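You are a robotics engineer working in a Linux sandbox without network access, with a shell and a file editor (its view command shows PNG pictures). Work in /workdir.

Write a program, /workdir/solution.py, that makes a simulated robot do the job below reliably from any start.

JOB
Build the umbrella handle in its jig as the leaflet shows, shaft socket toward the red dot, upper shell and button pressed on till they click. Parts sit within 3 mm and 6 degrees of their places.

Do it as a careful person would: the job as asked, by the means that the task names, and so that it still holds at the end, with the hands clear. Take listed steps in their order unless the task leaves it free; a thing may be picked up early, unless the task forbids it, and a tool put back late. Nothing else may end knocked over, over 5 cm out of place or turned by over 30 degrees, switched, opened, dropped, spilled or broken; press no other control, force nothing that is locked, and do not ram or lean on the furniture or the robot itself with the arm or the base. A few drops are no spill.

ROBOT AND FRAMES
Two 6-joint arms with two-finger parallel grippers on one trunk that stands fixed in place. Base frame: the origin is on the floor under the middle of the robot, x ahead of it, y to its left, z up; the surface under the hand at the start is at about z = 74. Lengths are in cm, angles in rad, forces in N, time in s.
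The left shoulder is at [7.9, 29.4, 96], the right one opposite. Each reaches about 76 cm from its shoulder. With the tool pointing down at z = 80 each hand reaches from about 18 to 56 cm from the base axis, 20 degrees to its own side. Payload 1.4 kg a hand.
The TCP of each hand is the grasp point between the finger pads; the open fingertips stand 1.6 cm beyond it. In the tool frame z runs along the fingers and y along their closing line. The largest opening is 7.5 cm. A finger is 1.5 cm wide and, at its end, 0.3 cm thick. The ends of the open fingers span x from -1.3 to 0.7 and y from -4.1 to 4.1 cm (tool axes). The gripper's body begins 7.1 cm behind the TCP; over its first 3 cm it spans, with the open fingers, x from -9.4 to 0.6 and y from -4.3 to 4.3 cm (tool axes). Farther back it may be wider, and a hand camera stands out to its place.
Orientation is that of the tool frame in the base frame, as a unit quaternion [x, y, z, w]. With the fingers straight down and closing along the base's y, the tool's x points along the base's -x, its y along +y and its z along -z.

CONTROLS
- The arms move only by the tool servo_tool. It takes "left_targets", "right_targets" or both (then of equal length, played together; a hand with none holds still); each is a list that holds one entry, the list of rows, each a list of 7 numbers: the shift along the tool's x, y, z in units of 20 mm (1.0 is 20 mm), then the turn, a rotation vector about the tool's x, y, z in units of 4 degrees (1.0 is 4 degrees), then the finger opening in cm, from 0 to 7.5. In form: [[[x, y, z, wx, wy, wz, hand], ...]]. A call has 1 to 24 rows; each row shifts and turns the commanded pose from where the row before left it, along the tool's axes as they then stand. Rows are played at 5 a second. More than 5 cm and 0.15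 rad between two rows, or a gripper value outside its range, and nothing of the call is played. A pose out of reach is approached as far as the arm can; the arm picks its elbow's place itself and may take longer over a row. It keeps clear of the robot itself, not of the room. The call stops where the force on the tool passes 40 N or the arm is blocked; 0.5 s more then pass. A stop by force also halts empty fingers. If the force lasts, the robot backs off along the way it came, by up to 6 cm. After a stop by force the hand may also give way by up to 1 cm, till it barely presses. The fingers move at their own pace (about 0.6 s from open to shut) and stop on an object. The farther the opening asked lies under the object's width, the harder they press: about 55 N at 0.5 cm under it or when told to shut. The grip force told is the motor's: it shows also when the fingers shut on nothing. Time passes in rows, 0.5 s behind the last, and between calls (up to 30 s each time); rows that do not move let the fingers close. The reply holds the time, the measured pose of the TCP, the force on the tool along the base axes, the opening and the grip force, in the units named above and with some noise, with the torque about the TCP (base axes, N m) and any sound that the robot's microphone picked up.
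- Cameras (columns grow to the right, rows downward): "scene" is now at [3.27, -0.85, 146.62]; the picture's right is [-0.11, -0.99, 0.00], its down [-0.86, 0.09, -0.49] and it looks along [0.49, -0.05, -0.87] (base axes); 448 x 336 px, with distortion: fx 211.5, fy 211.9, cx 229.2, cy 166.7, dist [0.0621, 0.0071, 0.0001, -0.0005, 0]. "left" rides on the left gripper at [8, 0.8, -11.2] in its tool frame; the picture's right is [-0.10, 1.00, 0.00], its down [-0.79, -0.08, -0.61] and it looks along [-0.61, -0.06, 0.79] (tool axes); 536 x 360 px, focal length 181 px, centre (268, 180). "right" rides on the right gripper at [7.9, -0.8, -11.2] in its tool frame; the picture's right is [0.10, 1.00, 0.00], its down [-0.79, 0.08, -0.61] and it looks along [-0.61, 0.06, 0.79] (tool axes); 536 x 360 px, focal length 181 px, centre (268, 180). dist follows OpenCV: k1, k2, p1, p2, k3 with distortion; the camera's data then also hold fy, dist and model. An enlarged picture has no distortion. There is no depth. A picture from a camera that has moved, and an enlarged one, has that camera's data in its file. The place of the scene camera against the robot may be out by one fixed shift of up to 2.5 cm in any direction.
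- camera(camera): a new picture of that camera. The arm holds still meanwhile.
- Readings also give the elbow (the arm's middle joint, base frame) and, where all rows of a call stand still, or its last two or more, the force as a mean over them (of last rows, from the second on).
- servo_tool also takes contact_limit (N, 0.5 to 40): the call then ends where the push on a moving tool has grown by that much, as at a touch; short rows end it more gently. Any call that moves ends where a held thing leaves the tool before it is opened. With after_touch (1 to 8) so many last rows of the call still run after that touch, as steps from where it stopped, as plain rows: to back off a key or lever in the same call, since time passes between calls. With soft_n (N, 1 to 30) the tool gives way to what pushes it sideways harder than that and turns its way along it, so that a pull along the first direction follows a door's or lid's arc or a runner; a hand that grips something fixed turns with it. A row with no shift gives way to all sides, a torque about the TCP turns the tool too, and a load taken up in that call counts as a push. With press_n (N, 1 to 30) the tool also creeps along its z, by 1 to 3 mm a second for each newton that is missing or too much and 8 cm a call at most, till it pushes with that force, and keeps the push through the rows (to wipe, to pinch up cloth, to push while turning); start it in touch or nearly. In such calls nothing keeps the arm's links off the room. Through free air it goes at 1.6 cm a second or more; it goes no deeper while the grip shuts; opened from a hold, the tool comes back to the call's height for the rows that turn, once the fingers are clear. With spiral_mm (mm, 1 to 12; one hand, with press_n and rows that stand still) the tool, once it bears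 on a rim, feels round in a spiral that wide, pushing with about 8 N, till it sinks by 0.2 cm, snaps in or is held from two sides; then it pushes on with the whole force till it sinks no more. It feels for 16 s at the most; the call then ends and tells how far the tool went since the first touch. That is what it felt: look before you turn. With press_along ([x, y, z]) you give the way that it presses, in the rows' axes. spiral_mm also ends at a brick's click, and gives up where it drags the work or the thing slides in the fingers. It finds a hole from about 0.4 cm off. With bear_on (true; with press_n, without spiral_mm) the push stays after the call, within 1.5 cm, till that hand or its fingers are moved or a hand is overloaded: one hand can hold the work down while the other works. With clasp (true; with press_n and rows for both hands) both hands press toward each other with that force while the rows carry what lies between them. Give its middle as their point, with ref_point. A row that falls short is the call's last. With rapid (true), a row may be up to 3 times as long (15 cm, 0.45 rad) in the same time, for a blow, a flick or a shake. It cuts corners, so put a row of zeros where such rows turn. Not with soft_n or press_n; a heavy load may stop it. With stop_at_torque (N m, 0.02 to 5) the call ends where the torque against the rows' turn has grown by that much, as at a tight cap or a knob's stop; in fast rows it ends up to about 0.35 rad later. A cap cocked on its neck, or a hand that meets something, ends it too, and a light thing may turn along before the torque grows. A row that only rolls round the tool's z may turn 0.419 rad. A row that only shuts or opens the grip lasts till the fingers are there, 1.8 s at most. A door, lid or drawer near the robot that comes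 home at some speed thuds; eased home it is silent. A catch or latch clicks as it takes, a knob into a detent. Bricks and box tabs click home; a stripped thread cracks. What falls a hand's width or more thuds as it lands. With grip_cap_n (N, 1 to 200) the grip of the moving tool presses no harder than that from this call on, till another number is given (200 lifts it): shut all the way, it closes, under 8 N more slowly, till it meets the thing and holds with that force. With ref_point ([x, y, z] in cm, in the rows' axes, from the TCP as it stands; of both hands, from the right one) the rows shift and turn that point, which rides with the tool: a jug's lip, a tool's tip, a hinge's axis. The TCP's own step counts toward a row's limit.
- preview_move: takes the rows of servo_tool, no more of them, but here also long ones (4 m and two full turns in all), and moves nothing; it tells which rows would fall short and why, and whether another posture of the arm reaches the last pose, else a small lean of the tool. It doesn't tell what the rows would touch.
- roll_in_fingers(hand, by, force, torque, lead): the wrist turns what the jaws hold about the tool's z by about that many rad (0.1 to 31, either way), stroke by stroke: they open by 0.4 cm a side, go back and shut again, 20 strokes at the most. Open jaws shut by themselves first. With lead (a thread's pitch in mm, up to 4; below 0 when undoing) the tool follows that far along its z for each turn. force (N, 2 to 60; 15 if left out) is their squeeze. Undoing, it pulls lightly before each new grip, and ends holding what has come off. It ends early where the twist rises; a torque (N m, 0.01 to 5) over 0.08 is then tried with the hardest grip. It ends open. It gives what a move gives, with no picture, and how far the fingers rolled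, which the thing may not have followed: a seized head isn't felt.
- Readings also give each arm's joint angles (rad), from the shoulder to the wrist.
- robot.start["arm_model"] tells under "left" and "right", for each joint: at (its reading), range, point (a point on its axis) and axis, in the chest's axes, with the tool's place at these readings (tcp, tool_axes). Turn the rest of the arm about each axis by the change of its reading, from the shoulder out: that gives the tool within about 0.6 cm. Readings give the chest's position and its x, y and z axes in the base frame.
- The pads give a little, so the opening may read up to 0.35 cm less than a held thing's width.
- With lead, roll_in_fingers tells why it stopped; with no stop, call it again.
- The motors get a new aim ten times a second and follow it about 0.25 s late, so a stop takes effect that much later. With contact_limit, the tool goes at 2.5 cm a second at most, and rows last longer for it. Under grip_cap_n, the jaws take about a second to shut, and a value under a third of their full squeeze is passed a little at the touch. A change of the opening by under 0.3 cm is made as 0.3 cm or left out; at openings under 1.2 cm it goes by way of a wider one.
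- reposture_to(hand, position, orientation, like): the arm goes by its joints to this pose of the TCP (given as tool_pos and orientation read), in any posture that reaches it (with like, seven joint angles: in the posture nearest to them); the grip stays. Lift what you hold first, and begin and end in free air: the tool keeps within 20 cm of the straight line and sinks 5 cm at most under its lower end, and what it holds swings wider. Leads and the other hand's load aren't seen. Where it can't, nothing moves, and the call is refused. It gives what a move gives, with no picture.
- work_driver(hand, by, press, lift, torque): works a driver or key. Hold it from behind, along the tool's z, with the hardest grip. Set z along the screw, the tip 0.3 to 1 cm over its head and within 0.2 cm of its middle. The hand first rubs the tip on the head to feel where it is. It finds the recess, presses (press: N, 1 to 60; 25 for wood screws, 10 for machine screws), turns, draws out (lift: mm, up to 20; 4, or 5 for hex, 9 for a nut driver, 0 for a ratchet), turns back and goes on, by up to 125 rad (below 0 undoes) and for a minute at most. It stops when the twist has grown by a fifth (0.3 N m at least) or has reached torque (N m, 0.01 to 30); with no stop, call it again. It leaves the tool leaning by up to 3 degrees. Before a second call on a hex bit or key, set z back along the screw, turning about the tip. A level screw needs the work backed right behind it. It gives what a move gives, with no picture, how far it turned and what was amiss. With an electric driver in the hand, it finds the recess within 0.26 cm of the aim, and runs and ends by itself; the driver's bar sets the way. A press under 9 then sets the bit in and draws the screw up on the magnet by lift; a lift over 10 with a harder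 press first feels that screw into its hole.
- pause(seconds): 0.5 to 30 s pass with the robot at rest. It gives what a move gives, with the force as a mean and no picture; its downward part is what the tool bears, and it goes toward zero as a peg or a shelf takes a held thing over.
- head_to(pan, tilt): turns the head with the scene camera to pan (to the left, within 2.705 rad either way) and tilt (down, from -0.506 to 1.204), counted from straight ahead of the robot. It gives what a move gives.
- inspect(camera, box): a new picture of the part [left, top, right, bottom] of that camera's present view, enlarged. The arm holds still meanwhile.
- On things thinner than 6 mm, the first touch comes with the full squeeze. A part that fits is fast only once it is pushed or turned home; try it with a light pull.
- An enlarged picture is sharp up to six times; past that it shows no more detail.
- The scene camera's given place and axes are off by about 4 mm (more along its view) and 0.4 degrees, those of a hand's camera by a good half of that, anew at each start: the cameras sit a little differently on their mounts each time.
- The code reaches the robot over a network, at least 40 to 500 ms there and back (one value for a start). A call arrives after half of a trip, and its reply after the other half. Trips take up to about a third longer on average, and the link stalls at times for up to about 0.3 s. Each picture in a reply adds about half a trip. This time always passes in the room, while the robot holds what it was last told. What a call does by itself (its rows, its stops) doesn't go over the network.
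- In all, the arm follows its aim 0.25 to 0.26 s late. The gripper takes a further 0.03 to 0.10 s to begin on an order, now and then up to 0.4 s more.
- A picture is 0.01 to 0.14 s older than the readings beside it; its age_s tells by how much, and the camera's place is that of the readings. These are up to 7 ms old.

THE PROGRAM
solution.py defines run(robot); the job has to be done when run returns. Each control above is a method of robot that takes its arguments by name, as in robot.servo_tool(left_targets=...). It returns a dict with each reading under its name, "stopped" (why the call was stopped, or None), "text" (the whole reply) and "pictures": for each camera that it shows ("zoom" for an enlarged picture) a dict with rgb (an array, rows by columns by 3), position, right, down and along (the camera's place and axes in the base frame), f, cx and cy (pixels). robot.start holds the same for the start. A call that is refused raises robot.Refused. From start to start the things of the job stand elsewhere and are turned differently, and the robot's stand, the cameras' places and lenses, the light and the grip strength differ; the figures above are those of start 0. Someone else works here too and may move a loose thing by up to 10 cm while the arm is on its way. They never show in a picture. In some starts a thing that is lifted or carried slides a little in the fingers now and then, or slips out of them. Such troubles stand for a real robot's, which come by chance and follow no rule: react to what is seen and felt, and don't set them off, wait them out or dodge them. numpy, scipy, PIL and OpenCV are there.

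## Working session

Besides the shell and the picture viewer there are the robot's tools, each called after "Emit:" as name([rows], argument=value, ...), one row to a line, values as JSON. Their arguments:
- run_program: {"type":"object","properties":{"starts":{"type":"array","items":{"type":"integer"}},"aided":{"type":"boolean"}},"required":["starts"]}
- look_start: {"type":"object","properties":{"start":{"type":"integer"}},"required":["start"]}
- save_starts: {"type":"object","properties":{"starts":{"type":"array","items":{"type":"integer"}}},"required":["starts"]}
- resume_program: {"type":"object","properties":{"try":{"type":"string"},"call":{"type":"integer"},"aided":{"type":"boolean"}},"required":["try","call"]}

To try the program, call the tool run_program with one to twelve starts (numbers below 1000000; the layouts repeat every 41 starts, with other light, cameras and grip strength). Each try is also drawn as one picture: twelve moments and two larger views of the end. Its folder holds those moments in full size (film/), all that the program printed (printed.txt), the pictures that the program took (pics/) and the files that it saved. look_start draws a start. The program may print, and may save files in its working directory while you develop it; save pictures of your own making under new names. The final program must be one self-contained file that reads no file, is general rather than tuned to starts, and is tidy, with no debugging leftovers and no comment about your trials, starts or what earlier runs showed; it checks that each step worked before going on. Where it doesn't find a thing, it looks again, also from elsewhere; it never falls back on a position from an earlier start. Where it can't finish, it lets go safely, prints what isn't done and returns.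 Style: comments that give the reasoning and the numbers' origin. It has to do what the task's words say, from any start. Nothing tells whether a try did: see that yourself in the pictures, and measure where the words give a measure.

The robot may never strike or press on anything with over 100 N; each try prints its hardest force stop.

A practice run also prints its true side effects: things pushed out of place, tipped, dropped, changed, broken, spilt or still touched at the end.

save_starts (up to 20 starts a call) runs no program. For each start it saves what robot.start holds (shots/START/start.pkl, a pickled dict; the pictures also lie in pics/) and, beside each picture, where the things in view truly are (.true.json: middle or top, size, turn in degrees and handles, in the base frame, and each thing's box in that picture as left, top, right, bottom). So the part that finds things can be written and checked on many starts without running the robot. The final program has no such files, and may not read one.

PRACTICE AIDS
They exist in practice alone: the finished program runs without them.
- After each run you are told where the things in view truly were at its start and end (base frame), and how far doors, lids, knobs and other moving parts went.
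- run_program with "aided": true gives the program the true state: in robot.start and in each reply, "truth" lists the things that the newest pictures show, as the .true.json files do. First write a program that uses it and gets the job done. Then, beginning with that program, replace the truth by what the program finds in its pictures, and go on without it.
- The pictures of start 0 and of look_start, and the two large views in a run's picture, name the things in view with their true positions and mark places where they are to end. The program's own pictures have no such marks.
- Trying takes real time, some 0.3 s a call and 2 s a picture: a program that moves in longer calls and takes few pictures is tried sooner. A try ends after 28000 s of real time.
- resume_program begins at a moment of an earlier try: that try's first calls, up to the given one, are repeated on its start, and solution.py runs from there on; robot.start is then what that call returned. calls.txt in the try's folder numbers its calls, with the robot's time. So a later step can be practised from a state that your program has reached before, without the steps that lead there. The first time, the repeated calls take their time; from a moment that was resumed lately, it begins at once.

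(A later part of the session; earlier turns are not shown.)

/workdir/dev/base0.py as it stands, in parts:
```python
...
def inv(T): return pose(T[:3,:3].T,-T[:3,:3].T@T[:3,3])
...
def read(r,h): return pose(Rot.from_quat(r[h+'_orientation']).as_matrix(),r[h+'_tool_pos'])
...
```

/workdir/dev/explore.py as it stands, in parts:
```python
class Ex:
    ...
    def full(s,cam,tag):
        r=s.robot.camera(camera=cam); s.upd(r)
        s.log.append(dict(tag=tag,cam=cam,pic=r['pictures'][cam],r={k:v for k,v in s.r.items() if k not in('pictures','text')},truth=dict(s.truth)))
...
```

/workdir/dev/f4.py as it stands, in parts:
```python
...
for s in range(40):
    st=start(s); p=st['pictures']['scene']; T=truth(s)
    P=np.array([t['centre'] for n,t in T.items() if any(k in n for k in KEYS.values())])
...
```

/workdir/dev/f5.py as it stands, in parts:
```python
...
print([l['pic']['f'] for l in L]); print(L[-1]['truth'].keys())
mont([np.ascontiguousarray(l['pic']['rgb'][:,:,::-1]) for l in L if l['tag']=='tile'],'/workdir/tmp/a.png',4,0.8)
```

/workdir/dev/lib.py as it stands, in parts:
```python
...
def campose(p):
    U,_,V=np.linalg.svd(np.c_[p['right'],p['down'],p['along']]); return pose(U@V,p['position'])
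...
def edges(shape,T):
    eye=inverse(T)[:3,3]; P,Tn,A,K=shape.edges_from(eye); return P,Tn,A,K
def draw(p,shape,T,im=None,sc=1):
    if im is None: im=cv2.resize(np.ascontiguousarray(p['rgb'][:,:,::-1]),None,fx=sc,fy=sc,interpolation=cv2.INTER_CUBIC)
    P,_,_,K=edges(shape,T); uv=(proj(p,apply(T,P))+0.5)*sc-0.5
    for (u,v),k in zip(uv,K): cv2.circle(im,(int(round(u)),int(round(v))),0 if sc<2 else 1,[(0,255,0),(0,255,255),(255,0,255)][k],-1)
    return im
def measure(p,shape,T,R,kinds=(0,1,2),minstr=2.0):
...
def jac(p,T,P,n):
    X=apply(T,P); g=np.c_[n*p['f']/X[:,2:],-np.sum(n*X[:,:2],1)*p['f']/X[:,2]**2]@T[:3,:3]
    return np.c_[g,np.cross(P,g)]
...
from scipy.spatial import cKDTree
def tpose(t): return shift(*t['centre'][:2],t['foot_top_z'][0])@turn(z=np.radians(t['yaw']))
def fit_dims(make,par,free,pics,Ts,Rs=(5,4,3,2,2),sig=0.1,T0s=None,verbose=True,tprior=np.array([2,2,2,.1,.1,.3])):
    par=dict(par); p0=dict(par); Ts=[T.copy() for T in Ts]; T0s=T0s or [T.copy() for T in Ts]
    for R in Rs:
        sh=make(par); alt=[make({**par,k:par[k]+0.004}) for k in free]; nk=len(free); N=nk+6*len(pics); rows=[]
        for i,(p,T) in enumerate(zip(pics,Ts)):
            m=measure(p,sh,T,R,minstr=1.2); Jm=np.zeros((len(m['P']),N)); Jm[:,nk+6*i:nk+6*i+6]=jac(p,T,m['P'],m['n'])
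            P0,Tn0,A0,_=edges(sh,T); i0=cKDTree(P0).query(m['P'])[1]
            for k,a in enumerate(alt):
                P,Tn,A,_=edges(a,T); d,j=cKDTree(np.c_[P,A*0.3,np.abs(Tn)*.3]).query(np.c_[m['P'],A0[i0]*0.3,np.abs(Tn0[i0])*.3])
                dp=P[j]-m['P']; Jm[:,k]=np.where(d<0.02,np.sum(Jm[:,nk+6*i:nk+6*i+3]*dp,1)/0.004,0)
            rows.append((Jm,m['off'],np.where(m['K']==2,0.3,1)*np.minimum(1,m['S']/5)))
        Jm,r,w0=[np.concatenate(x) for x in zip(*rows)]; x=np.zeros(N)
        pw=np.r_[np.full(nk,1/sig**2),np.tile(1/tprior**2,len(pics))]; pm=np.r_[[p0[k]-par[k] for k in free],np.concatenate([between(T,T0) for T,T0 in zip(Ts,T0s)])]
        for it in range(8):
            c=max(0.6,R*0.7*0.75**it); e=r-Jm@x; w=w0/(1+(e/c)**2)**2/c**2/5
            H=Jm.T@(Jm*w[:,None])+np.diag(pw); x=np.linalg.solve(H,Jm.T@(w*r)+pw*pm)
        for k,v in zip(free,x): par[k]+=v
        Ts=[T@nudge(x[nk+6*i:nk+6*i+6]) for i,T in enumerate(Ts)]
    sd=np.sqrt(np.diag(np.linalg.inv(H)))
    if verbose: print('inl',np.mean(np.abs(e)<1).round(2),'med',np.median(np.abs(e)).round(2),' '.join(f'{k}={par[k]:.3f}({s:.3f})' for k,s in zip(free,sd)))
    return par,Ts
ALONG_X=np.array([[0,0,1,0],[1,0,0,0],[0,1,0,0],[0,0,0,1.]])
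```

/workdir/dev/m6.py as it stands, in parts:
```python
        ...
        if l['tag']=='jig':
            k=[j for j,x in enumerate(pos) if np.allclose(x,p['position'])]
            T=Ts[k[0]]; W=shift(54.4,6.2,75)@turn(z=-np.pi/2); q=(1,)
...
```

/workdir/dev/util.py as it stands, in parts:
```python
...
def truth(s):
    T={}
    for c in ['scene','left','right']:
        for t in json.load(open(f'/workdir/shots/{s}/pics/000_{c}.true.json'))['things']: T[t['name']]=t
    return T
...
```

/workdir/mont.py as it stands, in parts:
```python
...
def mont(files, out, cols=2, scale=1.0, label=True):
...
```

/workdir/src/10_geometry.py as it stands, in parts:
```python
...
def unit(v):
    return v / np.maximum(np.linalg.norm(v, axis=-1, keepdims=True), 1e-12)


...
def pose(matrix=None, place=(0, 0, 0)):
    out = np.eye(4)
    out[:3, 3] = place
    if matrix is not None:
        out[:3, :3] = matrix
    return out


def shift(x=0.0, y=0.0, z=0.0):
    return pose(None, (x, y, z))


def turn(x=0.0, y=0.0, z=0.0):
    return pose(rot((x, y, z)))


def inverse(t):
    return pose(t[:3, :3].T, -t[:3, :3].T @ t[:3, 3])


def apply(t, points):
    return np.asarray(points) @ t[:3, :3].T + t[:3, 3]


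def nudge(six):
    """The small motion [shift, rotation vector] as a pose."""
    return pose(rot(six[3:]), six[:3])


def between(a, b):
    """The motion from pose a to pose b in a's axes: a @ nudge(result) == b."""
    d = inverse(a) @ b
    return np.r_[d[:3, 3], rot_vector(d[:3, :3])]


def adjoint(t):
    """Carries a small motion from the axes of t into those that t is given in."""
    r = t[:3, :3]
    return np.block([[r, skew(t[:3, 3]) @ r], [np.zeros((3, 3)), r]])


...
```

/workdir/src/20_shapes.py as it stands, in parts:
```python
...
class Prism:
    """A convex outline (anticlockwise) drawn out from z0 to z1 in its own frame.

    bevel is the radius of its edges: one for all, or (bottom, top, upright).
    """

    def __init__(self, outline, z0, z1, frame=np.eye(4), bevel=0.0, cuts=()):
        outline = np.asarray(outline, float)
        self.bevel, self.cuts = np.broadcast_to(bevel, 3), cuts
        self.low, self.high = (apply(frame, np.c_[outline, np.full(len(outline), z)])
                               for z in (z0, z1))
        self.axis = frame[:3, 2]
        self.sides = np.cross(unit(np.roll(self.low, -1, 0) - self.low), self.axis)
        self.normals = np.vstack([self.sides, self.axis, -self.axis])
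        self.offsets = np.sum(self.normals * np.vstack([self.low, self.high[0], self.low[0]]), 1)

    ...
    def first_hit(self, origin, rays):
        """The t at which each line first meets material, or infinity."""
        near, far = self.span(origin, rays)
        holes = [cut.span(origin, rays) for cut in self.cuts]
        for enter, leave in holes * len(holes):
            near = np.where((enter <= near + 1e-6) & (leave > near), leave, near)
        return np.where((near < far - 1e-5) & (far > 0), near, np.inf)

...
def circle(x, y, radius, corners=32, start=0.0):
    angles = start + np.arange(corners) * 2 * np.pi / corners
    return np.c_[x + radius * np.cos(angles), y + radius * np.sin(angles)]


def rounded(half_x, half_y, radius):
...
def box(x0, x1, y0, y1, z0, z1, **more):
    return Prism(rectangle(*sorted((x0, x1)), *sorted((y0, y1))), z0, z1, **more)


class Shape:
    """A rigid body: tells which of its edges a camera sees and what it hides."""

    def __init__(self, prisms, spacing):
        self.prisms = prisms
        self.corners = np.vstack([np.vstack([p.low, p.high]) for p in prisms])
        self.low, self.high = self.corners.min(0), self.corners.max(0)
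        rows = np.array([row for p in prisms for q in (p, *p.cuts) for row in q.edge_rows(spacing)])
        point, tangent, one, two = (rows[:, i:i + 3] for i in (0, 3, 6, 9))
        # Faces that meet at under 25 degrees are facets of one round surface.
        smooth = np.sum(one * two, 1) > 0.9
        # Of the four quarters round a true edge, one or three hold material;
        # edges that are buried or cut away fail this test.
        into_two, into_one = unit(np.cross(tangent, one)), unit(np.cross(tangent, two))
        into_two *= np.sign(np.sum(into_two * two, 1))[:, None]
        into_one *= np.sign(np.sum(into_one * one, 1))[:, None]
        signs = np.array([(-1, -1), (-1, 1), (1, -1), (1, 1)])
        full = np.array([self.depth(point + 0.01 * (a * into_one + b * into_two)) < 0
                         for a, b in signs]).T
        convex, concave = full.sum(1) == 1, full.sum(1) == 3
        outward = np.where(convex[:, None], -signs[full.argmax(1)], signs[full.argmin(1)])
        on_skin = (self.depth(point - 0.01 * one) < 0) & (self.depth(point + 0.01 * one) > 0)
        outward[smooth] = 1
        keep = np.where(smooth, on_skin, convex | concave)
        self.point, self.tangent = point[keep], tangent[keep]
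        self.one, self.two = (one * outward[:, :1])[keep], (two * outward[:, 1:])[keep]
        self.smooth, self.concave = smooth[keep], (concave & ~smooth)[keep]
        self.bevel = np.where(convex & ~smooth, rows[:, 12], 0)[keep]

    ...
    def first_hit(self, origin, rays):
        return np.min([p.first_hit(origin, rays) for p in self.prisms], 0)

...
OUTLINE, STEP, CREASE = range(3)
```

```bash
cd /workdir; python - <<'E'
s=open('src/20_shapes.py').read()
s=s.replace('"""A convex outline (anticlockwise) drawn','"""A convex outline drawn')
s=s.replace("""self.low), self.axis)
        self.normals""","""self.low), self.axis)
        self.sides *= np.sign(self.sides[0] @ (self.low[0] - self.low.mean(0)))
        self.normals""")
open('src/20_shapes.py','w').write(s)
E
cd dev; rm -f ../tmp/a.png; cat > f6.py <<'E'
from lib import *
from base0 import read
ALONG_Y=np.array([[1,0,0,0],[0,0,1,0],[0,1,0,0],[0,0,0,1.]])
def finger(d,side):
    g=type('o',(),d); M=np.diag([1,side,1,1.])
    cut=Prism([(g.xb,g.zt),(g.xb-g.s1*2.6,g.zt-2.6),(g.xb-g.s1*2.6-g.s2*2,g.zt-4.6),(-9.4,-6.2),(-9.4,g.zt)],0,3,M@ALONG_Y)
    blade=Prism([(0,g.zt),(g.t0,g.zt),(g.t1,g.zk),(g.t1,-6.5),(0,-6.5)],-9.4,g.xf,M@ALONG_X,cuts=[cut],bevel=g.b)
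    root=Prism([(0,g.zk),(g.t1,g.zk),(g.t2,-6.5),(0,-6.5)],-9.4,g.xf,M@ALONG_X,cuts=[cut],bevel=g.b)
    return Shape([blade,root],0.08)
par=dict(xb=-0.45,zt=1.6,s1=1.0,s2=1.2,t0=0.27,t1=0.6,zk=-0.6,t2=2.6,xf=0.62,b=0.08); p0=dict(par)
views=[];Ms=[]
for f in sorted(glob.glob('../runs/0[01][90]_*/log.pkl')):
    D=pickle.load(open(f,'rb'))
    for h in ('left','right'):
        M=inverse(campose(D['start']['pictures'][h]))@read(D['start'],h); Ms.append(M)
        for l in D['log']:
            if l['tag']=='fingers' and l['cam']==h: views.append((len(Ms)-1,l['pic'],l['r'][h+'_finger_gap']))
print([v[2] for v in views[:12]]); M0=[m.copy() for m in Ms]; free=list(par); nk=len(free)
def ed(sh,T):
    P,Tn,A,K=sh.edges_from(inverse(T)[:3,3]); m=(K==0)&(P[:,2]>-2.6); return P[m],Tn[m],A[m]
class W:
    def __init__(s,sh): s.sh=sh
    def edges_from(s,eye):
        P,Tn,A,K=s.sh.edges_from(eye); m=(K==0)&(P[:,2]>-2.6); return P[m],Tn[m],A[m],K[m]
for R in (25,20,12,8,5,4,3,3):
    sh={s:W(finger(par,s)) for s in (1,-1)}; alt={s:[W(finger({**par,k:par[k]+0.003},s)) for k in free] for s in (1,-1)}; N=nk+6*len(Ms); rows=[]
    for i,p,gap in views:
        for s in (1,-1):
            S=shift(y=s*gap/2); T=Ms[i]@S; m=measure(p,sh[s],T,R); Jm=np.zeros((len(m['P']),N)); Jl=jac(p,T,m['P'],m['n']); Jm[:,nk+6*i:nk+6*i+6]=Jl@adjoint(inverse(S))
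            P0,Tn0,A0,_=edges(sh[s],T); i0=cKDTree(P0).query(m['P'])[1]
            if R<15:
              for k,a in enumerate(alt[s]):
                P,Tn,A,_=edges(a,T); d,j=cKDTree(np.c_[P,A*0.3]).query(np.c_[m['P'],A0[i0]*0.3]); dp=P[j]-m['P']; dp-=Tn0[i0]*np.sum(dp*Tn0[i0],1)[:,None]
                Jm[:,k]=np.where(np.linalg.norm(dp,axis=1)<0.02,np.sum(Jl[:,:3]*dp,1)/0.003,0)
            rows.append((Jm,m['off'],np.minimum(1,m['S']/5)))
    Jm,r,w0=[np.concatenate(x) for x in zip(*rows)]; x=np.zeros(N)
    pw=np.r_[np.full(nk,1/0.2**2),np.tile(1/np.array([.2,.2,.2,.005,.005,.005])**2,len(Ms))]; pw[1]=1/0.03**2
    pm=np.r_[[p0[k]-par[k] for k in free],np.concatenate([between(T,T0) for T,T0 in zip(Ms,M0)])]
    for it in range(8):
        c=max(0.7,R*0.7*0.75**it); e=r-Jm@x; w=w0/(1+(e/c)**2)**2/c**2/5
        H=Jm.T@(Jm*w[:,None])+np.diag(pw); x=np.linalg.solve(H,Jm.T@(w*r)+pw*pm)
    for k,v in zip(free,x): par[k]+=v
    Ms=[T@nudge(x[nk+6*i:nk+6*i+6]) for i,T in enumerate(Ms)]
sd=np.sqrt(np.diag(np.linalg.inv(H)))
print('inl',np.mean(np.abs(e)<1).round(2),'med',np.median(np.abs(e)).round(2),' '.join(f'{k}={par[k]:.3f}({s:.3f})' for k,s in zip(free,sd)))
E=np.array([between(a,b) for a,b in zip(M0,Ms)])*[1,1,1,57,57,57]; print(E.mean(0),E.std(0),np.abs(E).max(0))
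ims=[]
for i,p,gap in views[:2]+views[6:8]:
    im=None
    for s in (1,-1): im=draw(p,W(finger(par,s)),Ms[i]@shift(y=s*gap/2),im,sc=1)
    ims.append(im)
mont(ims,'/workdir/tmp/a.png',2)
E
time python f6.py
```

```text
[7.49, 2.52, 7.49, 2.48, 7.5, 2.52, 7.5, 2.52, 7.5, 2.49, 7.5, 2.51]
inl 0.83 med 0.21 xb=-0.387(0.187) zt=1.566(0.025) s1=0.836(0.074) s2=1.199(0.200) t0=0.279(0.003) t1=0.756(0.004) zk=-1.098(0.028) t2=3.011(0.017) xf=0.590(0.044) b=-0.037(0.011)
[ 0.002  0.005 -0.092 -0.02  -0.049  0.045] [0.239 0.191 0.232 0.144 0.119 0.127] [0.489 0.532 0.592 0.313 0.236 0.371]
real	0m26.379s
user	0m27.563s
sys	0m0.287s
```

View /workdir/tmp/a.png

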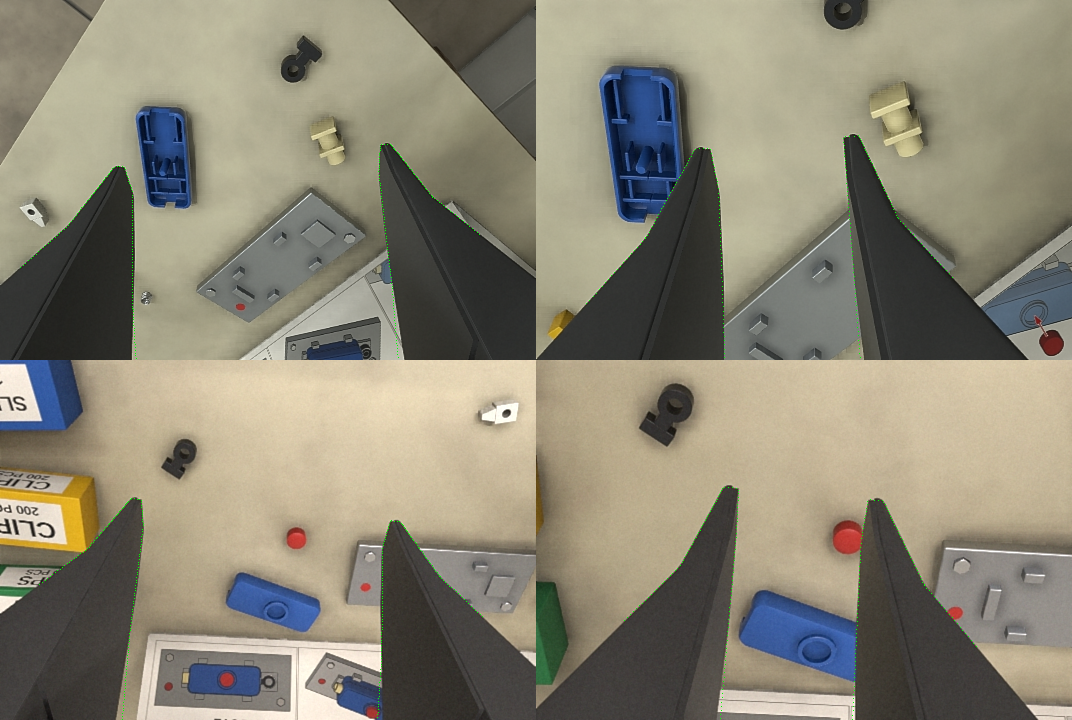

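```bash
cd /workdir/dev; sed -i "s/views.append((len(Ms)-1,l\['pic'\],l\['r'\]\[h+'_finger_gap'\]))/views.append((len(Ms)-1,l['pic'],round(l['r'][h+'_finger_gap']*2)\/2))/; s/; pw\[1\]=1\/0.03\*\*2/; pw[1]=1\/0.01**2; pw[9]=1e6/; s/b=0.08)/b=0.0)/" f6.py; python f6.py; sed -i "s/b=0.0)/b=0.06)/" f6.py;  python f6.py
```

```text
[7.5, 2.5, 7.5, 2.5, 7.5, 2.5, 7.5, 2.5, 7.5, 2.5, 7.5, 2.5]
inl 0.86 med 0.31 xb=-0.568(0.044) zt=1.597(0.010) s1=0.776(0.006) s2=0.447(0.023) t0=0.287(0.003) t1=0.770(0.004) zk=-1.100(0.016) t2=3.027(0.015) xf=0.600(0.043) b=-0.000(0.001)
[-0.007  0.005 -0.074 -0.014 -0.069  0.052] [0.24  0.19  0.233 0.146 0.131 0.14 ] [0.497 0.53  0.548 0.335 0.316 0.435]
[7.5, 2.5, 7.5, 2.5, 7.5, 2.5, 7.5, 2.5, 7.5, 2.5, 7.5, 2.5]
inl 0.86 med 0.32 xb=-0.533(0.044) zt=1.599(0.010) s1=0.780(0.006) s2=0.442(0.022) t0=0.295(0.003) t1=0.781(0.004) zk=-1.117(0.017) t2=3.024(0.015) xf=0.615(0.043) b=0.060(0.001)
[-0.004  0.005 -0.036 -0.011 -0.076  0.048] [0.239 0.191 0.233 0.149 0.132 0.143] [0.495 0.532 0.516 0.348 0.321 0.439]
```

```bash
cd /workdir/dev; sed -i "s/round(l\['r'\]\[h+'_finger_gap'\]\*2)\/2/l['r'][h+'_finger_gap']/; s/b=0.06)/b=0.0)/; s/xb=-0.45,zt=1.6,s1=1.0,s2=1.2,t0=0.27,t1=0.6,zk=-0.6,t2=2.6/xb=-0.45,zt=1.6,s1=0.85,s2=1.0,t0=0.28,t1=0.76,zk=-1.1,t2=3.0/" f6.py; cat >> f6.py <<'E'
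for i,p,gap in views[:4]:
  for s in (1,-1):
    m=measure(p,W(finger(par,s)),Ms[i]@shift(y=s*gap/2),3); inner=np.abs(m['P'][:,1])<0.01
    print(gap,s,'inner',[round(float(np.median(m['off'][k])),1) for z in np.arange(1.6,-2.6,-0.6) if (k:=inner&(m['P'][:,2]<z)&(m['P'][:,2]>z-.6)).any()],'outer',[round(float(np.median(m['off'][k])),1) for z in np.arange(1.6,-2.6,-0.6) if (k:=~inner&(m['P'][:,2]<z)&(m['P'][:,2]>z-.6)).any()])
E
python f6.py
```

```text
[7.49, 2.52, 7.49, 2.48, 7.5, 2.52, 7.5, 2.52, 7.5, 2.49, 7.5, 2.51]
inl 0.84 med 0.19 xb=-0.435(0.186) zt=1.595(0.010) s1=0.810(0.074) s2=0.998(0.198) t0=0.283(0.002) t1=0.763(0.003) zk=-1.091(0.016) t2=3.025(0.014) xf=0.604(0.044) b=-0.000(0.001)
[ 0.     0.005 -0.094 -0.019 -0.059  0.044] [0.239 0.191 0.232 0.143 0.122 0.126] [0.491 0.532 0.596 0.327 0.259 0.386]
7.49 1 inner [0.3, 0.8, 0.9, -0.1, -1.3, -3.0, -4.0] outer [-0.1, -0.1, -0.0, -0.1, 0.2, 0.1, 0.2]
7.49 -1 inner [0.4, 1.3, 1.6, 1.1, 0.1, -1.5, -2.4] outer [-0.1, -0.0, -0.1, -0.1, 0.1, 0.2, 0.2]
2.52 1 inner [-0.0, -0.1, -0.2, -0.3, 0.1, 0.0, -0.1] outer [0.1, 0.0, 0.0, 0.0, 0.1, -0.2, -0.1]
2.52 -1 inner [0.4, 0.9, 1.2, 0.0, -0.8] outer [-0.1, 0.5, 0.5, 0.0, -0.0, -0.1, -0.0]
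7.49 1 inner [0.5, 1.0, 1.5, 1.1, 0.2, -1.5, -2.5] outer [-0.0, -0.1, -0.2, -0.3, -0.1, -0.1, -0.0]
7.49 -1 inner [0.7, 1.0, 0.9, 0.2, -1.0, -2.5, -1.2] outer [-0.2, -0.2, -0.2, -0.3, 0.0, 0.1, 0.1]
2.48 1 inner [0.1, 0.4, 0.6, -0.6, -1.5] outer [0.4, 0.3, 0.2, 0.2, 0.2, 0.0, -0.0]
2.48 -1 inner [-0.0, 0.0, -0.1, -1.8, -3.3] outer [0.1, 0.1, 0.1, 0.0, 0.1, -0.0, 0.0]
```

```bash
cd /workdir; cat > src/00_header.py <<'E'
"""Assembles the umbrella handle in its jig."""

import itertools

import cv2
import numpy as np
from scipy.spatial.transform import Rotation

E
python - <<'E'
s=open('/workdir/src/20_shapes.py').read()
s=s.replace('''    """A rigid body: tells which of its edges a camera sees and what it hides."""

    def __init__(self, prisms, spacing):''','''    """A rigid body: tells which of its edges a camera sees and what it hides.

    trusted picks, from an array of points, those whose edges are good to measure by.
    """

    def __init__(self, prisms, spacing, trusted=lambda points: True):''')
s=s.replace("keep = np.where(smooth, on_skin, convex | concave)","keep = np.where(smooth, on_skin, convex | concave) & trusted(point)")
s=s.replace("""        self.low, self.high = self.corners.min(0), self.corners.max(0)
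""","""        self.low, self.high = self.corners.min(0), self.corners.max(0)
        self.middle = (self.low + self.high) / 2
        self.radius = np.linalg.norm(self.corners - self.middle, axis=1).max()
""")
open('/workdir/src/20_shapes.py','w').write(s)
E
cat > src/30_parts.py <<'E'
# ----------------------------------------------------------------------------
# The things of the job. Sizes are those of the parts themselves, in cm. Each
# has z = 0 at its foot and +x toward the red dot once it is in its place.
# ----------------------------------------------------------------------------

TABLE = 74.0
# Frames that lay a prism's axis along x (outline in y, z) or y (outline in x, z).
ALONG_X = pose(np.array([[0, 0, 1], [1, 0, 0], [0, 1, 0]]))
ALONG_Y = pose(np.array([[1, 0, 0], [0, 0, 1], [0, 1, 0]]))

# Colours relative to the bare table's, which cancels light and colour cast:
# the middle and spread of log(red / green), log(blue / green), log(brightness).
BARE = (0, 0, 0), (0.025, 0.04, 0.25)
GREY = (-0.04, 0.22, -0.35), (0.05, 0.09, 0.3)
BLUE = (-0.8, 0.8, -0.9), (0.35, 0.25, 0.7)
CREAM = (0.02, -0.1, 0.0), (0.04, 0.06, 0.3)
BLACK = (-0.03, 0.18, -1.3), (0.15, 0.2, 0.4)
YELLOW = (0.25, -1.1, -0.1), (0.15, 0.45, 0.5)
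STEEL = (-0.04, 0.2, -0.3), (0.06, 0.1, 0.5)
WHITE = (-0.02, 0.17, 0.15), (0.04, 0.07, 0.25)
RED = (1.2, 0.2, -0.7), (0.45, 0.3, 0.6)


class Part(Shape):
    """A shape with a name and colour; turns says how often it repeats about z (0: round)."""

    def __init__(self, name, colour, prisms, spacing, turns=1, **more):
        super().__init__(prisms, spacing, **more)
        self.name, self.colour, self.turns = name, colour, turns


def tube(x, outer, inner, z0, z1, **more):
    return Prism(circle(x, 0, outer), z0, z1, cuts=[Prism(circle(x, 0, inner), z0, z1)], **more)


def mirrored(x0, x1, y0, y1, z0, z1):
    return [box(x0, x1, side * y0, side * y1, z0, z1, bevel=0.04) for side in (1, -1)]


# The jig's z = 0 is the top of its plate. Its polished sides mirror the table,
# so only the edges from there up can be seen.
JIG_PLATE = 1.0
RED_DOT = (7.05, 1.25, 0.0)
JIG = Part('jig', GREY, [
    box(-8.5, 8.5, -3.52, 3.52, -0.03, 0),
    box(4.7, 5.38, -1.18, 1.18, -0.02, 0.55, bevel=0.06),
    box(-6.8, -4.7, -1.2, 1.2, -0.02, 0.2, bevel=0.06),
    Prism(circle(*RED_DOT[:2], 0.5), -0.02, 0.025),
    Prism(circle(-7.33, 2.5, 0.54, 6, np.pi / 6), -0.02, 0.25),
    Prism(circle(7.33, -2.5, 0.54, 6, np.pi / 6), -0.02, 0.25),
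    *mirrored(2.46, 3.58, 1.98, 2.58, -0.02, 0.65),
    *mirrored(-3.58, -2.46, 1.98, 2.58, -0.02, 0.65)], 0.2)

LOWER = Part('lower shell', BLUE, [
    Prism(rounded(4.6, 1.9, 0.7), 0, 1.2, bevel=(0.2, 0, 0), cuts=[
        Prism(rounded(4.38, 1.68, 0.55), 0.2, 1.2),
        box(-4.6, -4.38, -0.46, 0.46, 0.2, 1.2),
        box(4.38, 4.6, -0.76, 0.76, 0.56, 1.2)]),
    Prism(circle(-0.3, 0, 0.3, 24), 0.1, 2.33),
    box(-3.35, -3.11, -1.7, 1.7, 0.1, 0.97, bevel=0.04),
    box(-1.81, -1.57, -1.7, 1.7, 0.1, 0.97, bevel=0.04),
    *mirrored(-3.11, -1.81, 0.96, 1.16, 0.1, 0.97),
    *mirrored(-0.88, 0.28, 0.76, 0.96, 0.1, 1.58),
    *mirrored(1.67, 1.92, 0.8, 1.7, 0.1, 0.97),
    *mirrored(1.92, 4.2, 1.06, 1.26, 0.1, 0.97)], 0.15)

SOCKET = Part('shaft socket', CREAM, [
    box(-1.7, -1.3, -1, 1, 0, 2, bevel=0.04),
    box(0.07, 0.47, -1, 1, 0, 2, bevel=0.04),
    Prism(circle(0, 1, 0.7), -1.6, 1.7, ALONG_X,
          cuts=[Prism(circle(0, 1, 0.53), 0.5, 1.7, ALONG_X)])], 0.1)

EYE = Part('strap eye', BLACK, [
    box(0.8, 1.6, -0.9, 0.9, 0, 1, bevel=0.04),
    box(-0.2, 0.9, -0.4, 0.4, 0, 0.97, bevel=0.04),
    tube(-0.7, 0.9, 0.45, 0, 0.97)], 0.1)

BLOCK = Part('lock block', YELLOW, [box(-0.6, 0.6, -0.9, 0.9, 0, 1.7, bevel=0.1)], 0.08, turns=2)

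# The coil is taken as the tube that it winds round.
SPRING = Part('spring', STEEL, [tube(0, 0.5, 0.4, 0, 0.9, bevel=0.04)], 0.06, turns=0)

CATCH = Part('catch', WHITE, [
    box(-1.3, 0.3, -0.7, 0.7, 0, 1, bevel=0.04, cuts=[Prism(circle(-0.5, 0, 0.35, 24), 0, 1)]),
    Prism([(0.2, -0.53), (1.3, -0.2), (1.3, 0.2), (0.2, 0.53)], 0, 0.97, bevel=0.04)], 0.08)

UPPER = Part('upper shell', BLUE, [
    Prism(rounded(4.6, 1.9, 0.68), 0, 1.5, bevel=(0, 0.3, 0), cuts=[
        Prism(rounded(4.38, 1.68, 0.5), 0, 1.3),
        box(4.38, 4.6, -0.76, 0.76, 0, 0.75)]),
    tube(-0.3, 1.22, 0.945, 1.4, 1.97)], 0.15)

BUTTON = Part('button', RED, [Prism(circle(0, 0, 0.9), 0, 1.18, bevel=(0.05, 0.1, 0))], 0.08, turns=0)


def finger(side):
    """One finger in tool axes, moved so that its pad lies in y = 0."""
    flip = np.diag([1, side, 1, 1.0])
    back = Prism([(-0.5, 1.6), (-2.62, -1), (-4.8, -3), (-9.4, -6), (-9.4, 1.6)], 0, 3.1, flip @ ALONG_Y)
    blade = [(0, 1.6), (0.283, 1.6), (0.763, -1.09), (0.763, -6.5), (0, -6.5)]
    root = [(0, -1.09), (0.763, -1.09), (3.025, -6.5), (0, -6.5)]
    prisms = [Prism(outline, -9.4, 0.6, flip @ ALONG_X, cuts=[back]) for outline in (blade, root)]
    # Only the tip and the straight front are modelled closely enough to measure by.
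    return Shape(prisms, 0.08, lambda p: (p[:, 2] > -1) | ((p[:, 2] > -2.6) & (p[:, 0] > 0)))


FINGERS = {side: finger(side) for side in (1, -1)}

E
cat > src/40_vision.py <<'E'
# ----------------------------------------------------------------------------
# Vision: finds a shape by its edges and colour, and fits its pose to the edges
# ----------------------------------------------------------------------------

# Brightness and two colour differences; colour counts double, as shadows have none.
CHANNELS = np.float32([[1 / 3, 1 / 3, 1 / 3], [1.41, 0, -1.41], [0.82, -1.63, 0.82]])


def sample(image, pixels):
    pixels = np.float32(pixels)
    shape = pixels.shape[:-1] + image.shape[2:]
    pixels = pixels.reshape(len(pixels), -1, 2)
    return cv2.remap(image, pixels, None, cv2.INTER_LINEAR,
                     borderMode=cv2.BORDER_REPLICATE).reshape(shape)


def blur(image, sigma):
    return cv2.GaussianBlur(image, (0, 0), sigma)


class Picture:
    """A picture without distortion, its colours divided by the bare table's."""

    def __init__(self, colours, f, centre):
        self.colours, self.f, self.centre = np.float32(colours), f, np.asarray(centre, float)
        self.size = np.array(colours.shape[1::-1])
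        self.smooth = blur(self.colours, 0.7)
        self.tone = self.smooth @ CHANNELS.T
        self.cache = {}

    def project(self, points):
        # centre counts from the picture's corner, pixel numbers from a pixel's middle.
        return self.f * points[..., :2] / np.maximum(points[..., 2:], 0.1) + self.centre - 0.5

    def rays(self, pixels):
        flat = (np.asarray(pixels) + 0.5 - self.centre) / self.f
        return np.concatenate([flat, np.ones_like(flat[..., :1])], -1)

    def holds(self, pixels, margin=3):
        return np.all((pixels > margin) & (pixels < self.size - 1 - margin), -1)

    def shrunk(self, scale):
        """The picture made smaller by about this factor, in steps of root two."""
        step = int(round(-2 * np.log2(scale)))
        if step <= 0:
            return self
        if step not in self.cache:
            scale = 2 ** (-step / 2)
            small = cv2.resize(self.colours, None, fx=scale, fy=scale, interpolation=cv2.INTER_AREA)
            self.cache[step] = Picture(small, self.f * scale, self.centre * scale)
        return self.cache[step]

    def likeness(self, colour):
        """For each pixel, from 0 to 1, how well it has this colour."""
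        if colour not in self.cache:
            red, green, blue = np.moveaxis(np.log(self.smooth), 2, 0)
            found = np.dstack([red - green, blue - green, np.log(self.tone[..., 0])])
            off = np.sum(((found - np.float32(colour[0])) / np.float32(colour[1])) ** 2, 2)
            self.cache[colour] = 1 / (1 + (off / 4) ** 2)
        return self.cache[colour]

    def grain(self):
        """Edges as vectors at twice their normal's angle, of length 1 where they are plain."""
        if 'grain' not in self.cache:
            dx, dy = (cv2.Sobel(self.tone, -1, *order) / 8 for order in ((1, 0), (0, 1)))
            xx, xy, yy = (np.sum(a * b, 2) for a, b in ((dx, dx), (dx, dy), (dy, dy)))
            # A step of 2.5 % of the table's brightness a pixel counts half, less in the dark.
            full = xx + yy + 0.025 ** 2 * self.tone[..., 0]
            self.cache['grain'] = blur(np.dstack([(xx - yy) / full, 2 * xy / full]), 0.7)
        return self.cache['grain']


class Edges:
    """The edge points of a shape at a pose (in camera axes) that show in a picture.

    others lists (shape, pose) of what may stand in front of it.
    """

    def __init__(self, picture, shape, where, others=()):
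        points, tangents, outward, kinds = shape.edges_from(inverse(where)[:3, 3])
        pixels = picture.project(apply(where, points))
        along = unit(picture.project(apply(where, points + 0.01 * tangents)) - pixels)
        normals = along[:, ::-1] * (1, -1)
        out = picture.project(apply(where, points + 0.01 * outward)) - pixels
        normals *= np.where(np.sum(normals * out, 1) < 0, -1, 1)[:, None]
        depth = apply(where, points)[:, 2]
        keep = picture.holds(pixels) & (depth > 1)
        # Edges that something in front covers or nearly touches would mislead.
        for other, other_where in others:
            back = inverse(other_where)
            for aside in (-2.5, 2.5):
                rays = picture.rays(pixels + aside * normals) * depth[:, None]
                keep &= other.first_hit(back[:3, 3], rays @ back[:3, :3].T) > 0.998
        self.points, self.pixels, self.normals = points[keep], pixels[keep], normals[keep]
        self.outline = kinds[keep] == OUTLINE
        # Creases show only by shading, so they count less.
        self.weights = np.where(kinds[keep] == CREASE, 0.4, 1.0)
        self.count, self.share = len(self.points), np.mean(keep) if len(keep) else 0.0


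def image_motion(picture, where, points):
    """How each point's pixel moves with a small motion of the shape: n x 2 x 6."""
    seen = apply(where, points)
    by_shift = np.zeros((len(points), 2, 3))
    by_shift[:, 0, 0] = by_shift[:, 1, 1] = 1
    by_shift[:, :, 2] = -seen[:, :2] / seen[:, 2:]
    by_shift = picture.f / seen[:, 2, None, None] * by_shift @ where[:3, :3]
    return np.concatenate([by_shift, np.cross(points[:, None], by_shift)], 2)


def coarse_view(picture, shape, where):
    """The picture at a size where the shape is 20 to 60 pixels in radius, by its own size."""
    return picture.shrunk(20 * shape.radius ** 0.5 * where[2, 3] / (picture.f * shape.radius))


def slide(picture, part, where, reach, others=(), on_table=False):
    """Slides the part's edges over the picture by up to reach cm: the best score and pose.

    The score adds how well edges run along the part's and how the colour
    changes across its outline, each from 0 to 1.
    """
    edges = Edges(picture, part, where, others)
    if edges.count < 15 or not edges.outline.any():
        return -1.0, where
    low = np.floor(edges.pixels.min(0)).astype(int) - 3
    high = np.ceil(edges.pixels.max(0)).astype(int) + 4
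    kernel = np.zeros((*(high - low)[::-1], 4), np.float32)

    def mark(pixels, channel, values):
        np.add.at(kernel[..., channel], tuple((np.round(pixels).astype(int) - low).T[::-1]), values)

    nx, ny = edges.normals.T
    weights = edges.weights / edges.weights.sum()
    mark(edges.pixels, 0, weights * (nx * nx - ny * ny))
    mark(edges.pixels, 1, weights * 2 * nx * ny)
    rim, out = edges.pixels[edges.outline], edges.normals[edges.outline]
    mark(rim - 1.5 * out, 2, 0.6 / len(rim))
    mark(rim + 2.0 * out, 2, -0.3 / len(rim))
    mark(rim + 3.0 * out, 3, 0.4 * on_table / len(rim))
    layers = [*np.moveaxis(picture.grain(), 2, 0), picture.likeness(part.colour), picture.likeness(BARE)]
    room = int(np.ceil(reach * picture.f / where[2, 3]))
    start, end = np.maximum(low - room, 0), np.minimum(high + room, picture.size)
    area = np.dstack([layer[start[1]:end[1], start[0]:end[0]] for layer in layers])
    area = np.pad(area, [*zip((start - low + room)[::-1], (high + room - end)[::-1]), (0, 0)])
    scores = cv2.matchTemplate(area, kernel, cv2.TM_CCORR)
    # A slight pull toward the expected place settles ties.
    steps = np.arange(-room, room + 1)
    scores -= 0.05 * (steps[:, None] ** 2 + steps ** 2) / room ** 2
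    row, column = np.unravel_index(scores.argmax(), scores.shape)
    middle = apply(where, part.middle)
    moved = picture.rays(picture.project(middle) + (steps[column], steps[row]))
    return scores[row, column], pose(rot(np.cross(unit(middle), unit(moved)))) @ where


def find_edges(picture, edges, reach, colour=None):
    """Looks across each edge point for the likeliest edge: its offset in pixels and strength."""
    steps = np.arange(-reach - 2, reach + 2.01, 0.5)
    lines = edges.pixels[:, None] + steps[:, None] * edges.normals[:, None]
    along = edges.normals[:, None, ::-1] * (1.5, -1.5)
    tone = sum(sample(picture.tone, lines + side * along) for side in (-1, 0, 1)) / 3
    slope = np.linalg.norm(tone[:, 3:] - tone[:, :-3], axis=2) / 1.5
    strength = (slope / np.sqrt(tone[:, 3:, 0] + tone[:, :-3, 0]) * 1.4)[:, 1:-1]
    places = (steps[3:] + steps[:-3])[1:-1] / 2
    peaks = (slope[:, 1:-1] >= slope[:, :-2]) & (slope[:, 1:-1] > slope[:, 2:])
    merit = peaks * np.sqrt(strength) * np.exp(-0.5 * (places / (0.7 * reach)) ** 2)
    if colour:
        like = sample(picture.likeness(colour), lines)
        merit *= 0.4 + edges.outline[:, None] * np.maximum(like[:, :-5] - like[:, 5:], 0)
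    each, best = np.arange(len(merit)), merit.argmax(1)
    before, at, after = (slope[each, best + i] for i in range(3))
    offset = places[best] + 0.25 * (before - after) / np.minimum(before - 2 * at + after, -1e-9)
    return np.clip(offset, -reach - 1, reach + 1), strength[each, best] * peaks[each, best]


class Fit:
    """The pose that best agrees with the edges in some pictures and with what was expected.

    views lists (picture, shape, its pose in the fitted frame, others in front).
    pose and covariance are the result; support is the share of the edges that
    were found where they should be, and colour how much of the rim has the part's.
    """

    def __init__(self, views, start, expected, covariance, reaches):
        self.pose, self.covariance = start, covariance
        self.support = self.colour = self.share = 0.0
        belief = np.linalg.inv(covariance)
        for reach in reaches:
            found = [self.measure(*view, reach) for view in views]
            if min(edges.count for edges, _, _ in found) < 15:
                self.support = 0.0
                return
            for width in np.maximum(0.7 * reach * 0.7 ** np.arange(4), 0.8):
                rows = [self.compare(view[0], view[2], *more) for view, more in zip(views, found)]
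                motion, miss, weights, clear = (np.concatenate(column) for column in zip(*rows))
                # Neighbouring edge points share their errors: a view counts as
                # about 15 separate points, each good to half a pixel at best.
                trust = weights * clear / (1 + (miss / width) ** 2) ** 2
                trust *= 15 * len(views) / weights.sum() / (0.6 * width) ** 2
                normal = motion.T @ (motion * trust[:, None]) + belief
                pull = motion.T @ (trust * miss) + belief @ between(self.pose, expected)
                self.pose = self.pose @ nudge(np.linalg.solve(normal, pull))
        self.covariance = np.linalg.inv(normal)
        self.support = np.average(clear * (np.abs(miss) < 1.3), weights=weights)
        picture, shape, edges = *views[0][:2], found[0][0]
        self.share = edges.share
        if isinstance(shape, Part) and edges.outline.any():
            inside = (edges.pixels - 2 * edges.normals)[edges.outline]
            self.colour = sample(picture.likeness(shape.colour), inside).mean()

    def measure(self, picture, shape, offset, others, reach):
        edges = Edges(picture, shape, self.pose @ offset, others)
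        if edges.count == 0:
            return edges, None, None
        shifts, strength = find_edges(picture, edges, reach, getattr(shape, 'colour', None))
        # Grain makes slopes of up to about 0.8 % of the table's brightness a pixel.
        clear = np.clip((strength - 0.008) / 0.012, 0, 1)
        return edges, edges.pixels + shifts[:, None] * edges.normals, clear

    def compare(self, picture, offset, edges, targets, clear):
        points = apply(offset, edges.points)
        motion = np.einsum('ni,nij->nj', edges.normals, image_motion(picture, self.pose, points))
        miss = np.sum((targets - picture.project(apply(self.pose, points))) * edges.normals, 1)
        return motion, miss, edges.weights, clear


def fit_part(picture, part, start, expected, covariance, others=()):
    """Fits from a start that slide gave, whose pixels may be larger than the picture's."""
    coarse = picture.f / coarse_view(picture, part, start).f
    reaches = [r for r in (12, 8, 5) if r < 3.5 * coarse] + [3, 2, 2]
    return Fit([(picture, part, np.eye(4), others)], start, expected, covariance, reaches)


def search_near(picture, part, expected, covariance, others=()):
    """Searches what the covariance allows, up to three standard deviations, and fits."""
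    small = coarse_view(picture, part, expected)
    root = np.linalg.cholesky(covariance)
    motion = image_motion(small, expected, part.corners) @ root
    drift = motion.mean(0)
    # The two ways in which the outline may change most, other than by sliding.
    _, sizes, ways = np.linalg.svd((motion - drift).reshape(-1, 6) / len(motion) ** 0.5, False)
    counts = np.minimum(4, (2.5 * sizes[:2] / 1.5).astype(int))
    grids = [np.arange(-count, count + 1) * 2.5 / (count + 0.5) for count in counts]
    reach = (3 * np.linalg.norm(drift, 2) + 2) * expected[2, 3] / small.f
    tries = []
    for steps in itertools.product(*grids):
        score, where = slide(small, part, expected @ nudge(root @ (steps @ ways[:2])), reach, others)
        tries.append((score - 0.01 * np.dot(steps, steps), where))
    tries.sort(key=lambda entry: -entry[0])
    fits = [fit_part(picture, part, where, expected, covariance, others) for _, where in tries[:2]]
    return max(fits, key=lambda fit: fit.support)

E
cat > build.sh <<'E'
#!/bin/sh
cd /workdir; python - <<'P'
import glob
s='\n'.join(open(f).read().rstrip('\n')+'\n\n' for f in sorted(glob.glob('src/*.py'))).rstrip('\n')+'\n'
compile(s,'solution','exec'); open('dev/sol.py','w').write(s); print(len(s.splitlines()),'lines')
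P
E
chmod +x build.sh; ./build.sh; cd dev; cat > t.py <<'E'
import sys,glob,pickle,time,os
sys.path.insert(0,'/workdir'); from mont import mont
from sol import *
np.set_printoptions(precision=3, suppress=True, linewidth=200)
PARTS8=[LOWER,SOCKET,EYE,BLOCK,SPRING,CATCH,UPPER,BUTTON]
def campose(p):
    U,_,V=np.linalg.svd(np.c_[p['right'],p['down'],p['along']]); return pose(U@V,p['position'])
def tpose(t): return shift(*t['centre'][:2],t['foot_top_z'][0])@turn(z=np.radians(t['yaw']))
def tget(truth,part):
    for n,t in truth.items():
        if part.name in n: return t
def bgr(pic,g=180): return np.ascontiguousarray(np.clip(pic.colours*np.array([1.05,1,.82])*g,0,255).astype(np.uint8)[:,:,::-1])
def crop(pic,shape,T,others=(),size=300,txt='',pad=1.25):
    c=pic.project(apply(T,shape.middle)); r=pad*shape.radius*pic.f/T[2,3]; s=size/(2*r)
    A=np.array([[s,0,size/2-s*c[0]],[0,s,size/2-s*c[1]]]); im=cv2.warpAffine(bgr(pic),A,(size,size),flags=cv2.INTER_CUBIC)
    e=Edges(pic,shape,T,others)
    for (u,v),o in zip(e.pixels*s+A[:,2],e.outline): cv2.circle(im,(int(round(u)),int(round(v))),0,(0,255,0) if o else (255,0,255),-1)
    cv2.putText(im,txt,(2,12),0,0.42,(0,255,255),1); return im
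def mosaic(D):
    tiles=[l['pic'] for l in D['log'] if l['tag']=='tile']; f=1200.
    lo=np.min([-np.array([p['cx'],p['cy']])/p['f'] for p in tiles],0)*f; hi=np.max([(np.array([448,333])-[p['cx'],p['cy']])/p['f'] for p in tiles],0)*f
    size=(hi-lo).astype(int); out=np.full((*size[::-1],3),100,np.uint8)
    for p in tiles:
        s=f/p['f']; A=np.array([[s,0,-lo[0]-.5+s*(.5-p['cx'])],[0,s,-lo[1]-.5+s*(.5-p['cy'])]])
        cv2.warpAffine(p['rgb'],A,tuple(size),out,cv2.INTER_LINEAR,cv2.BORDER_TRANSPARENT)
    c=(-lo).astype(int); tab=np.median(out[c[1]-100:c[1]+200,c[0]-150:c[0]+200].reshape(-1,3),0)
    return Picture((out+4.)/(tab+4),f,-lo),campose(tiles[0]),tab
E
cat > v1.py <<'E'
from t import *
C={p.name:[] for p in PARTS8}; ims=[]
for f in sorted(glob.glob('../runs/0[01][90]_*/log.pkl')):
    D=pickle.load(open(f,'rb')); pic,cam,tab=mosaic(D); truth=D['log'][-1]['truth']; out=[]; t0=time.time(); E=[]
    for p in PARTS8:
        t=tget(truth,p)
        if t is None: continue
        T0=inverse(cam)@tpose(t); F=search_near(pic,p,T0,np.diag([1,1,.01,.003,.003,.05])**2); d=(cam@F.pose-tpose(t))[:2,3]; E.append(d)
        out.append(f'{F.support:.2f}/{F.colour:.2f}')
        e=Edges(pic,p,F.pose); s=sample(pic.smooth,(e.pixels-2*e.normals)[e.outline]); C[p.name].append(np.c_[np.log(s[:,0]/s[:,1]),np.log(s[:,2]/s[:,1]),np.log(s.mean(1))])
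        if len(ims)<32: ims.append(crop(pic,p,F.pose,size=180,txt=out[-1]))
    print(f[8:-8],tab,np.median(E,0),np.abs(E-np.median(E,0)).max().round(2),*out,round(time.time()-t0,1))
for k,v in C.items(): a=np.vstack(v); print(k,np.percentile(a,[16,50,84],axis=0).T.round(2).tolist(),np.std([np.median(x,0) for x in v],0))
mont(ims,'/workdir/tmp/a.png',8)
E
rm -f ../tmp/a.png; python v1.py
```

```text
587 lines
009_start1 [187. 171. 141.] [-0.509 -0.048] 0.19 0.92/0.83 1.00/0.79 0.94/0.95 0.98/0.86 0.85/0.86 0.85/0.60 0.98/0.71 0.99/0.84 1.9
010_start14 [168. 159. 135.] [-0.026 -0.633] 0.51 0.76/0.68 0.94/0.83 0.99/0.88 0.97/0.90 0.89/0.86 0.92/0.77 0.96/0.88 0.97/0.91 1.6
010_start17 [152. 144. 128.] [-0.167  1.488] 0.26 0.87/0.63 0.95/0.68 0.98/0.91 0.99/0.91 0.96/0.73 0.99/0.48 1.00/0.71 0.99/0.81 2.6
010_start21 [157. 162. 149.] [0.283 1.178] 0.18 0.83/0.69 0.95/0.88 0.91/0.93 0.80/0.90 0.84/0.79 0.94/0.50 0.99/0.63 0.98/0.88 1.7
010_start32 [194. 188. 164.] [0.088 1.155] 0.23 0.84/0.64 0.92/0.59 0.97/0.94 0.95/0.89 0.96/0.83 0.84/0.68 0.96/0.78 0.99/0.85 1.4
010_start37 [158. 155. 139.] [-0.189 -0.576] 0.23 0.91/0.62 0.90/0.74 0.95/0.88 0.94/0.85 0.88/0.79 0.91/0.70 0.76/0.68 1.00/0.87 1.3
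010_start38 [195. 180. 153.] [ 1.241 -0.083] 0.43 0.75/0.59 0.95/0.79 0.95/0.89 0.93/0.87 0.86/0.77 0.95/0.57 0.95/0.66 0.93/0.78 1.8
010_start4 [194. 187. 163.] [1.983 1.639] 0.85 0.80/0.70 0.86/0.75 0.91/0.92 0.94/0.86 0.87/0.83 0.97/0.60 0.93/0.80 0.98/0.85 1.4
010_start6 [159. 154. 133.] [-0.719  0.297] 0.22 0.94/0.73 0.94/0.75 0.96/0.88 0.81/0.93 0.85/0.78 0.98/0.44 1.00/0.75 0.97/0.87 1.2
010_start9 [164. 161. 142.] [ 0.024 -0.888] 0.46 0.85/0.64 0.90/0.70 0.96/0.93 0.89/0.91 0.90/0.80 0.94/0.64 0.83/0.79 0.96/0.84 1.6
lower shell [[-0.52, -0.42, -0.17], [0.38, 0.62, 0.68], [-0.81, -0.63, -0.5]] [0.042 0.028 0.097]
shaft socket [[0.01, 0.02, 0.04], [-0.17, -0.14, -0.11], [-0.55, -0.2, 0.11]] [0.004 0.013 0.102]
strap eye [[-0.04, -0.02, 0.01], [-0.03, 0.04, 0.11], [-1.41, -1.21, -1.11]] [0.013 0.017 0.042]
lock block [[0.14, 0.16, 0.18], [-1.06, -0.88, -0.66], [-0.59, -0.35, -0.13]] [0.008 0.048 0.095]
spring [[-0.04, -0.03, -0.02], [0.04, 0.08, 0.12], [-0.62, -0.35, -0.02]] [0.003 0.012 0.059]
catch [[-0.04, -0.03, -0.02], [0.03, 0.07, 0.1], [-0.4, 0.06, 0.27]] [0.004 0.013 0.153]
upper shell [[-0.51, -0.41, -0.27], [0.51, 0.61, 0.67], [-0.8, -0.58, -0.46]] [0.041 0.032 0.102]
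button [[0.57, 0.86, 0.97], [-0.06, -0.01, 0.03], [-0.86, -0.66, -0.58]] [0.05  0.019 0.048]
```

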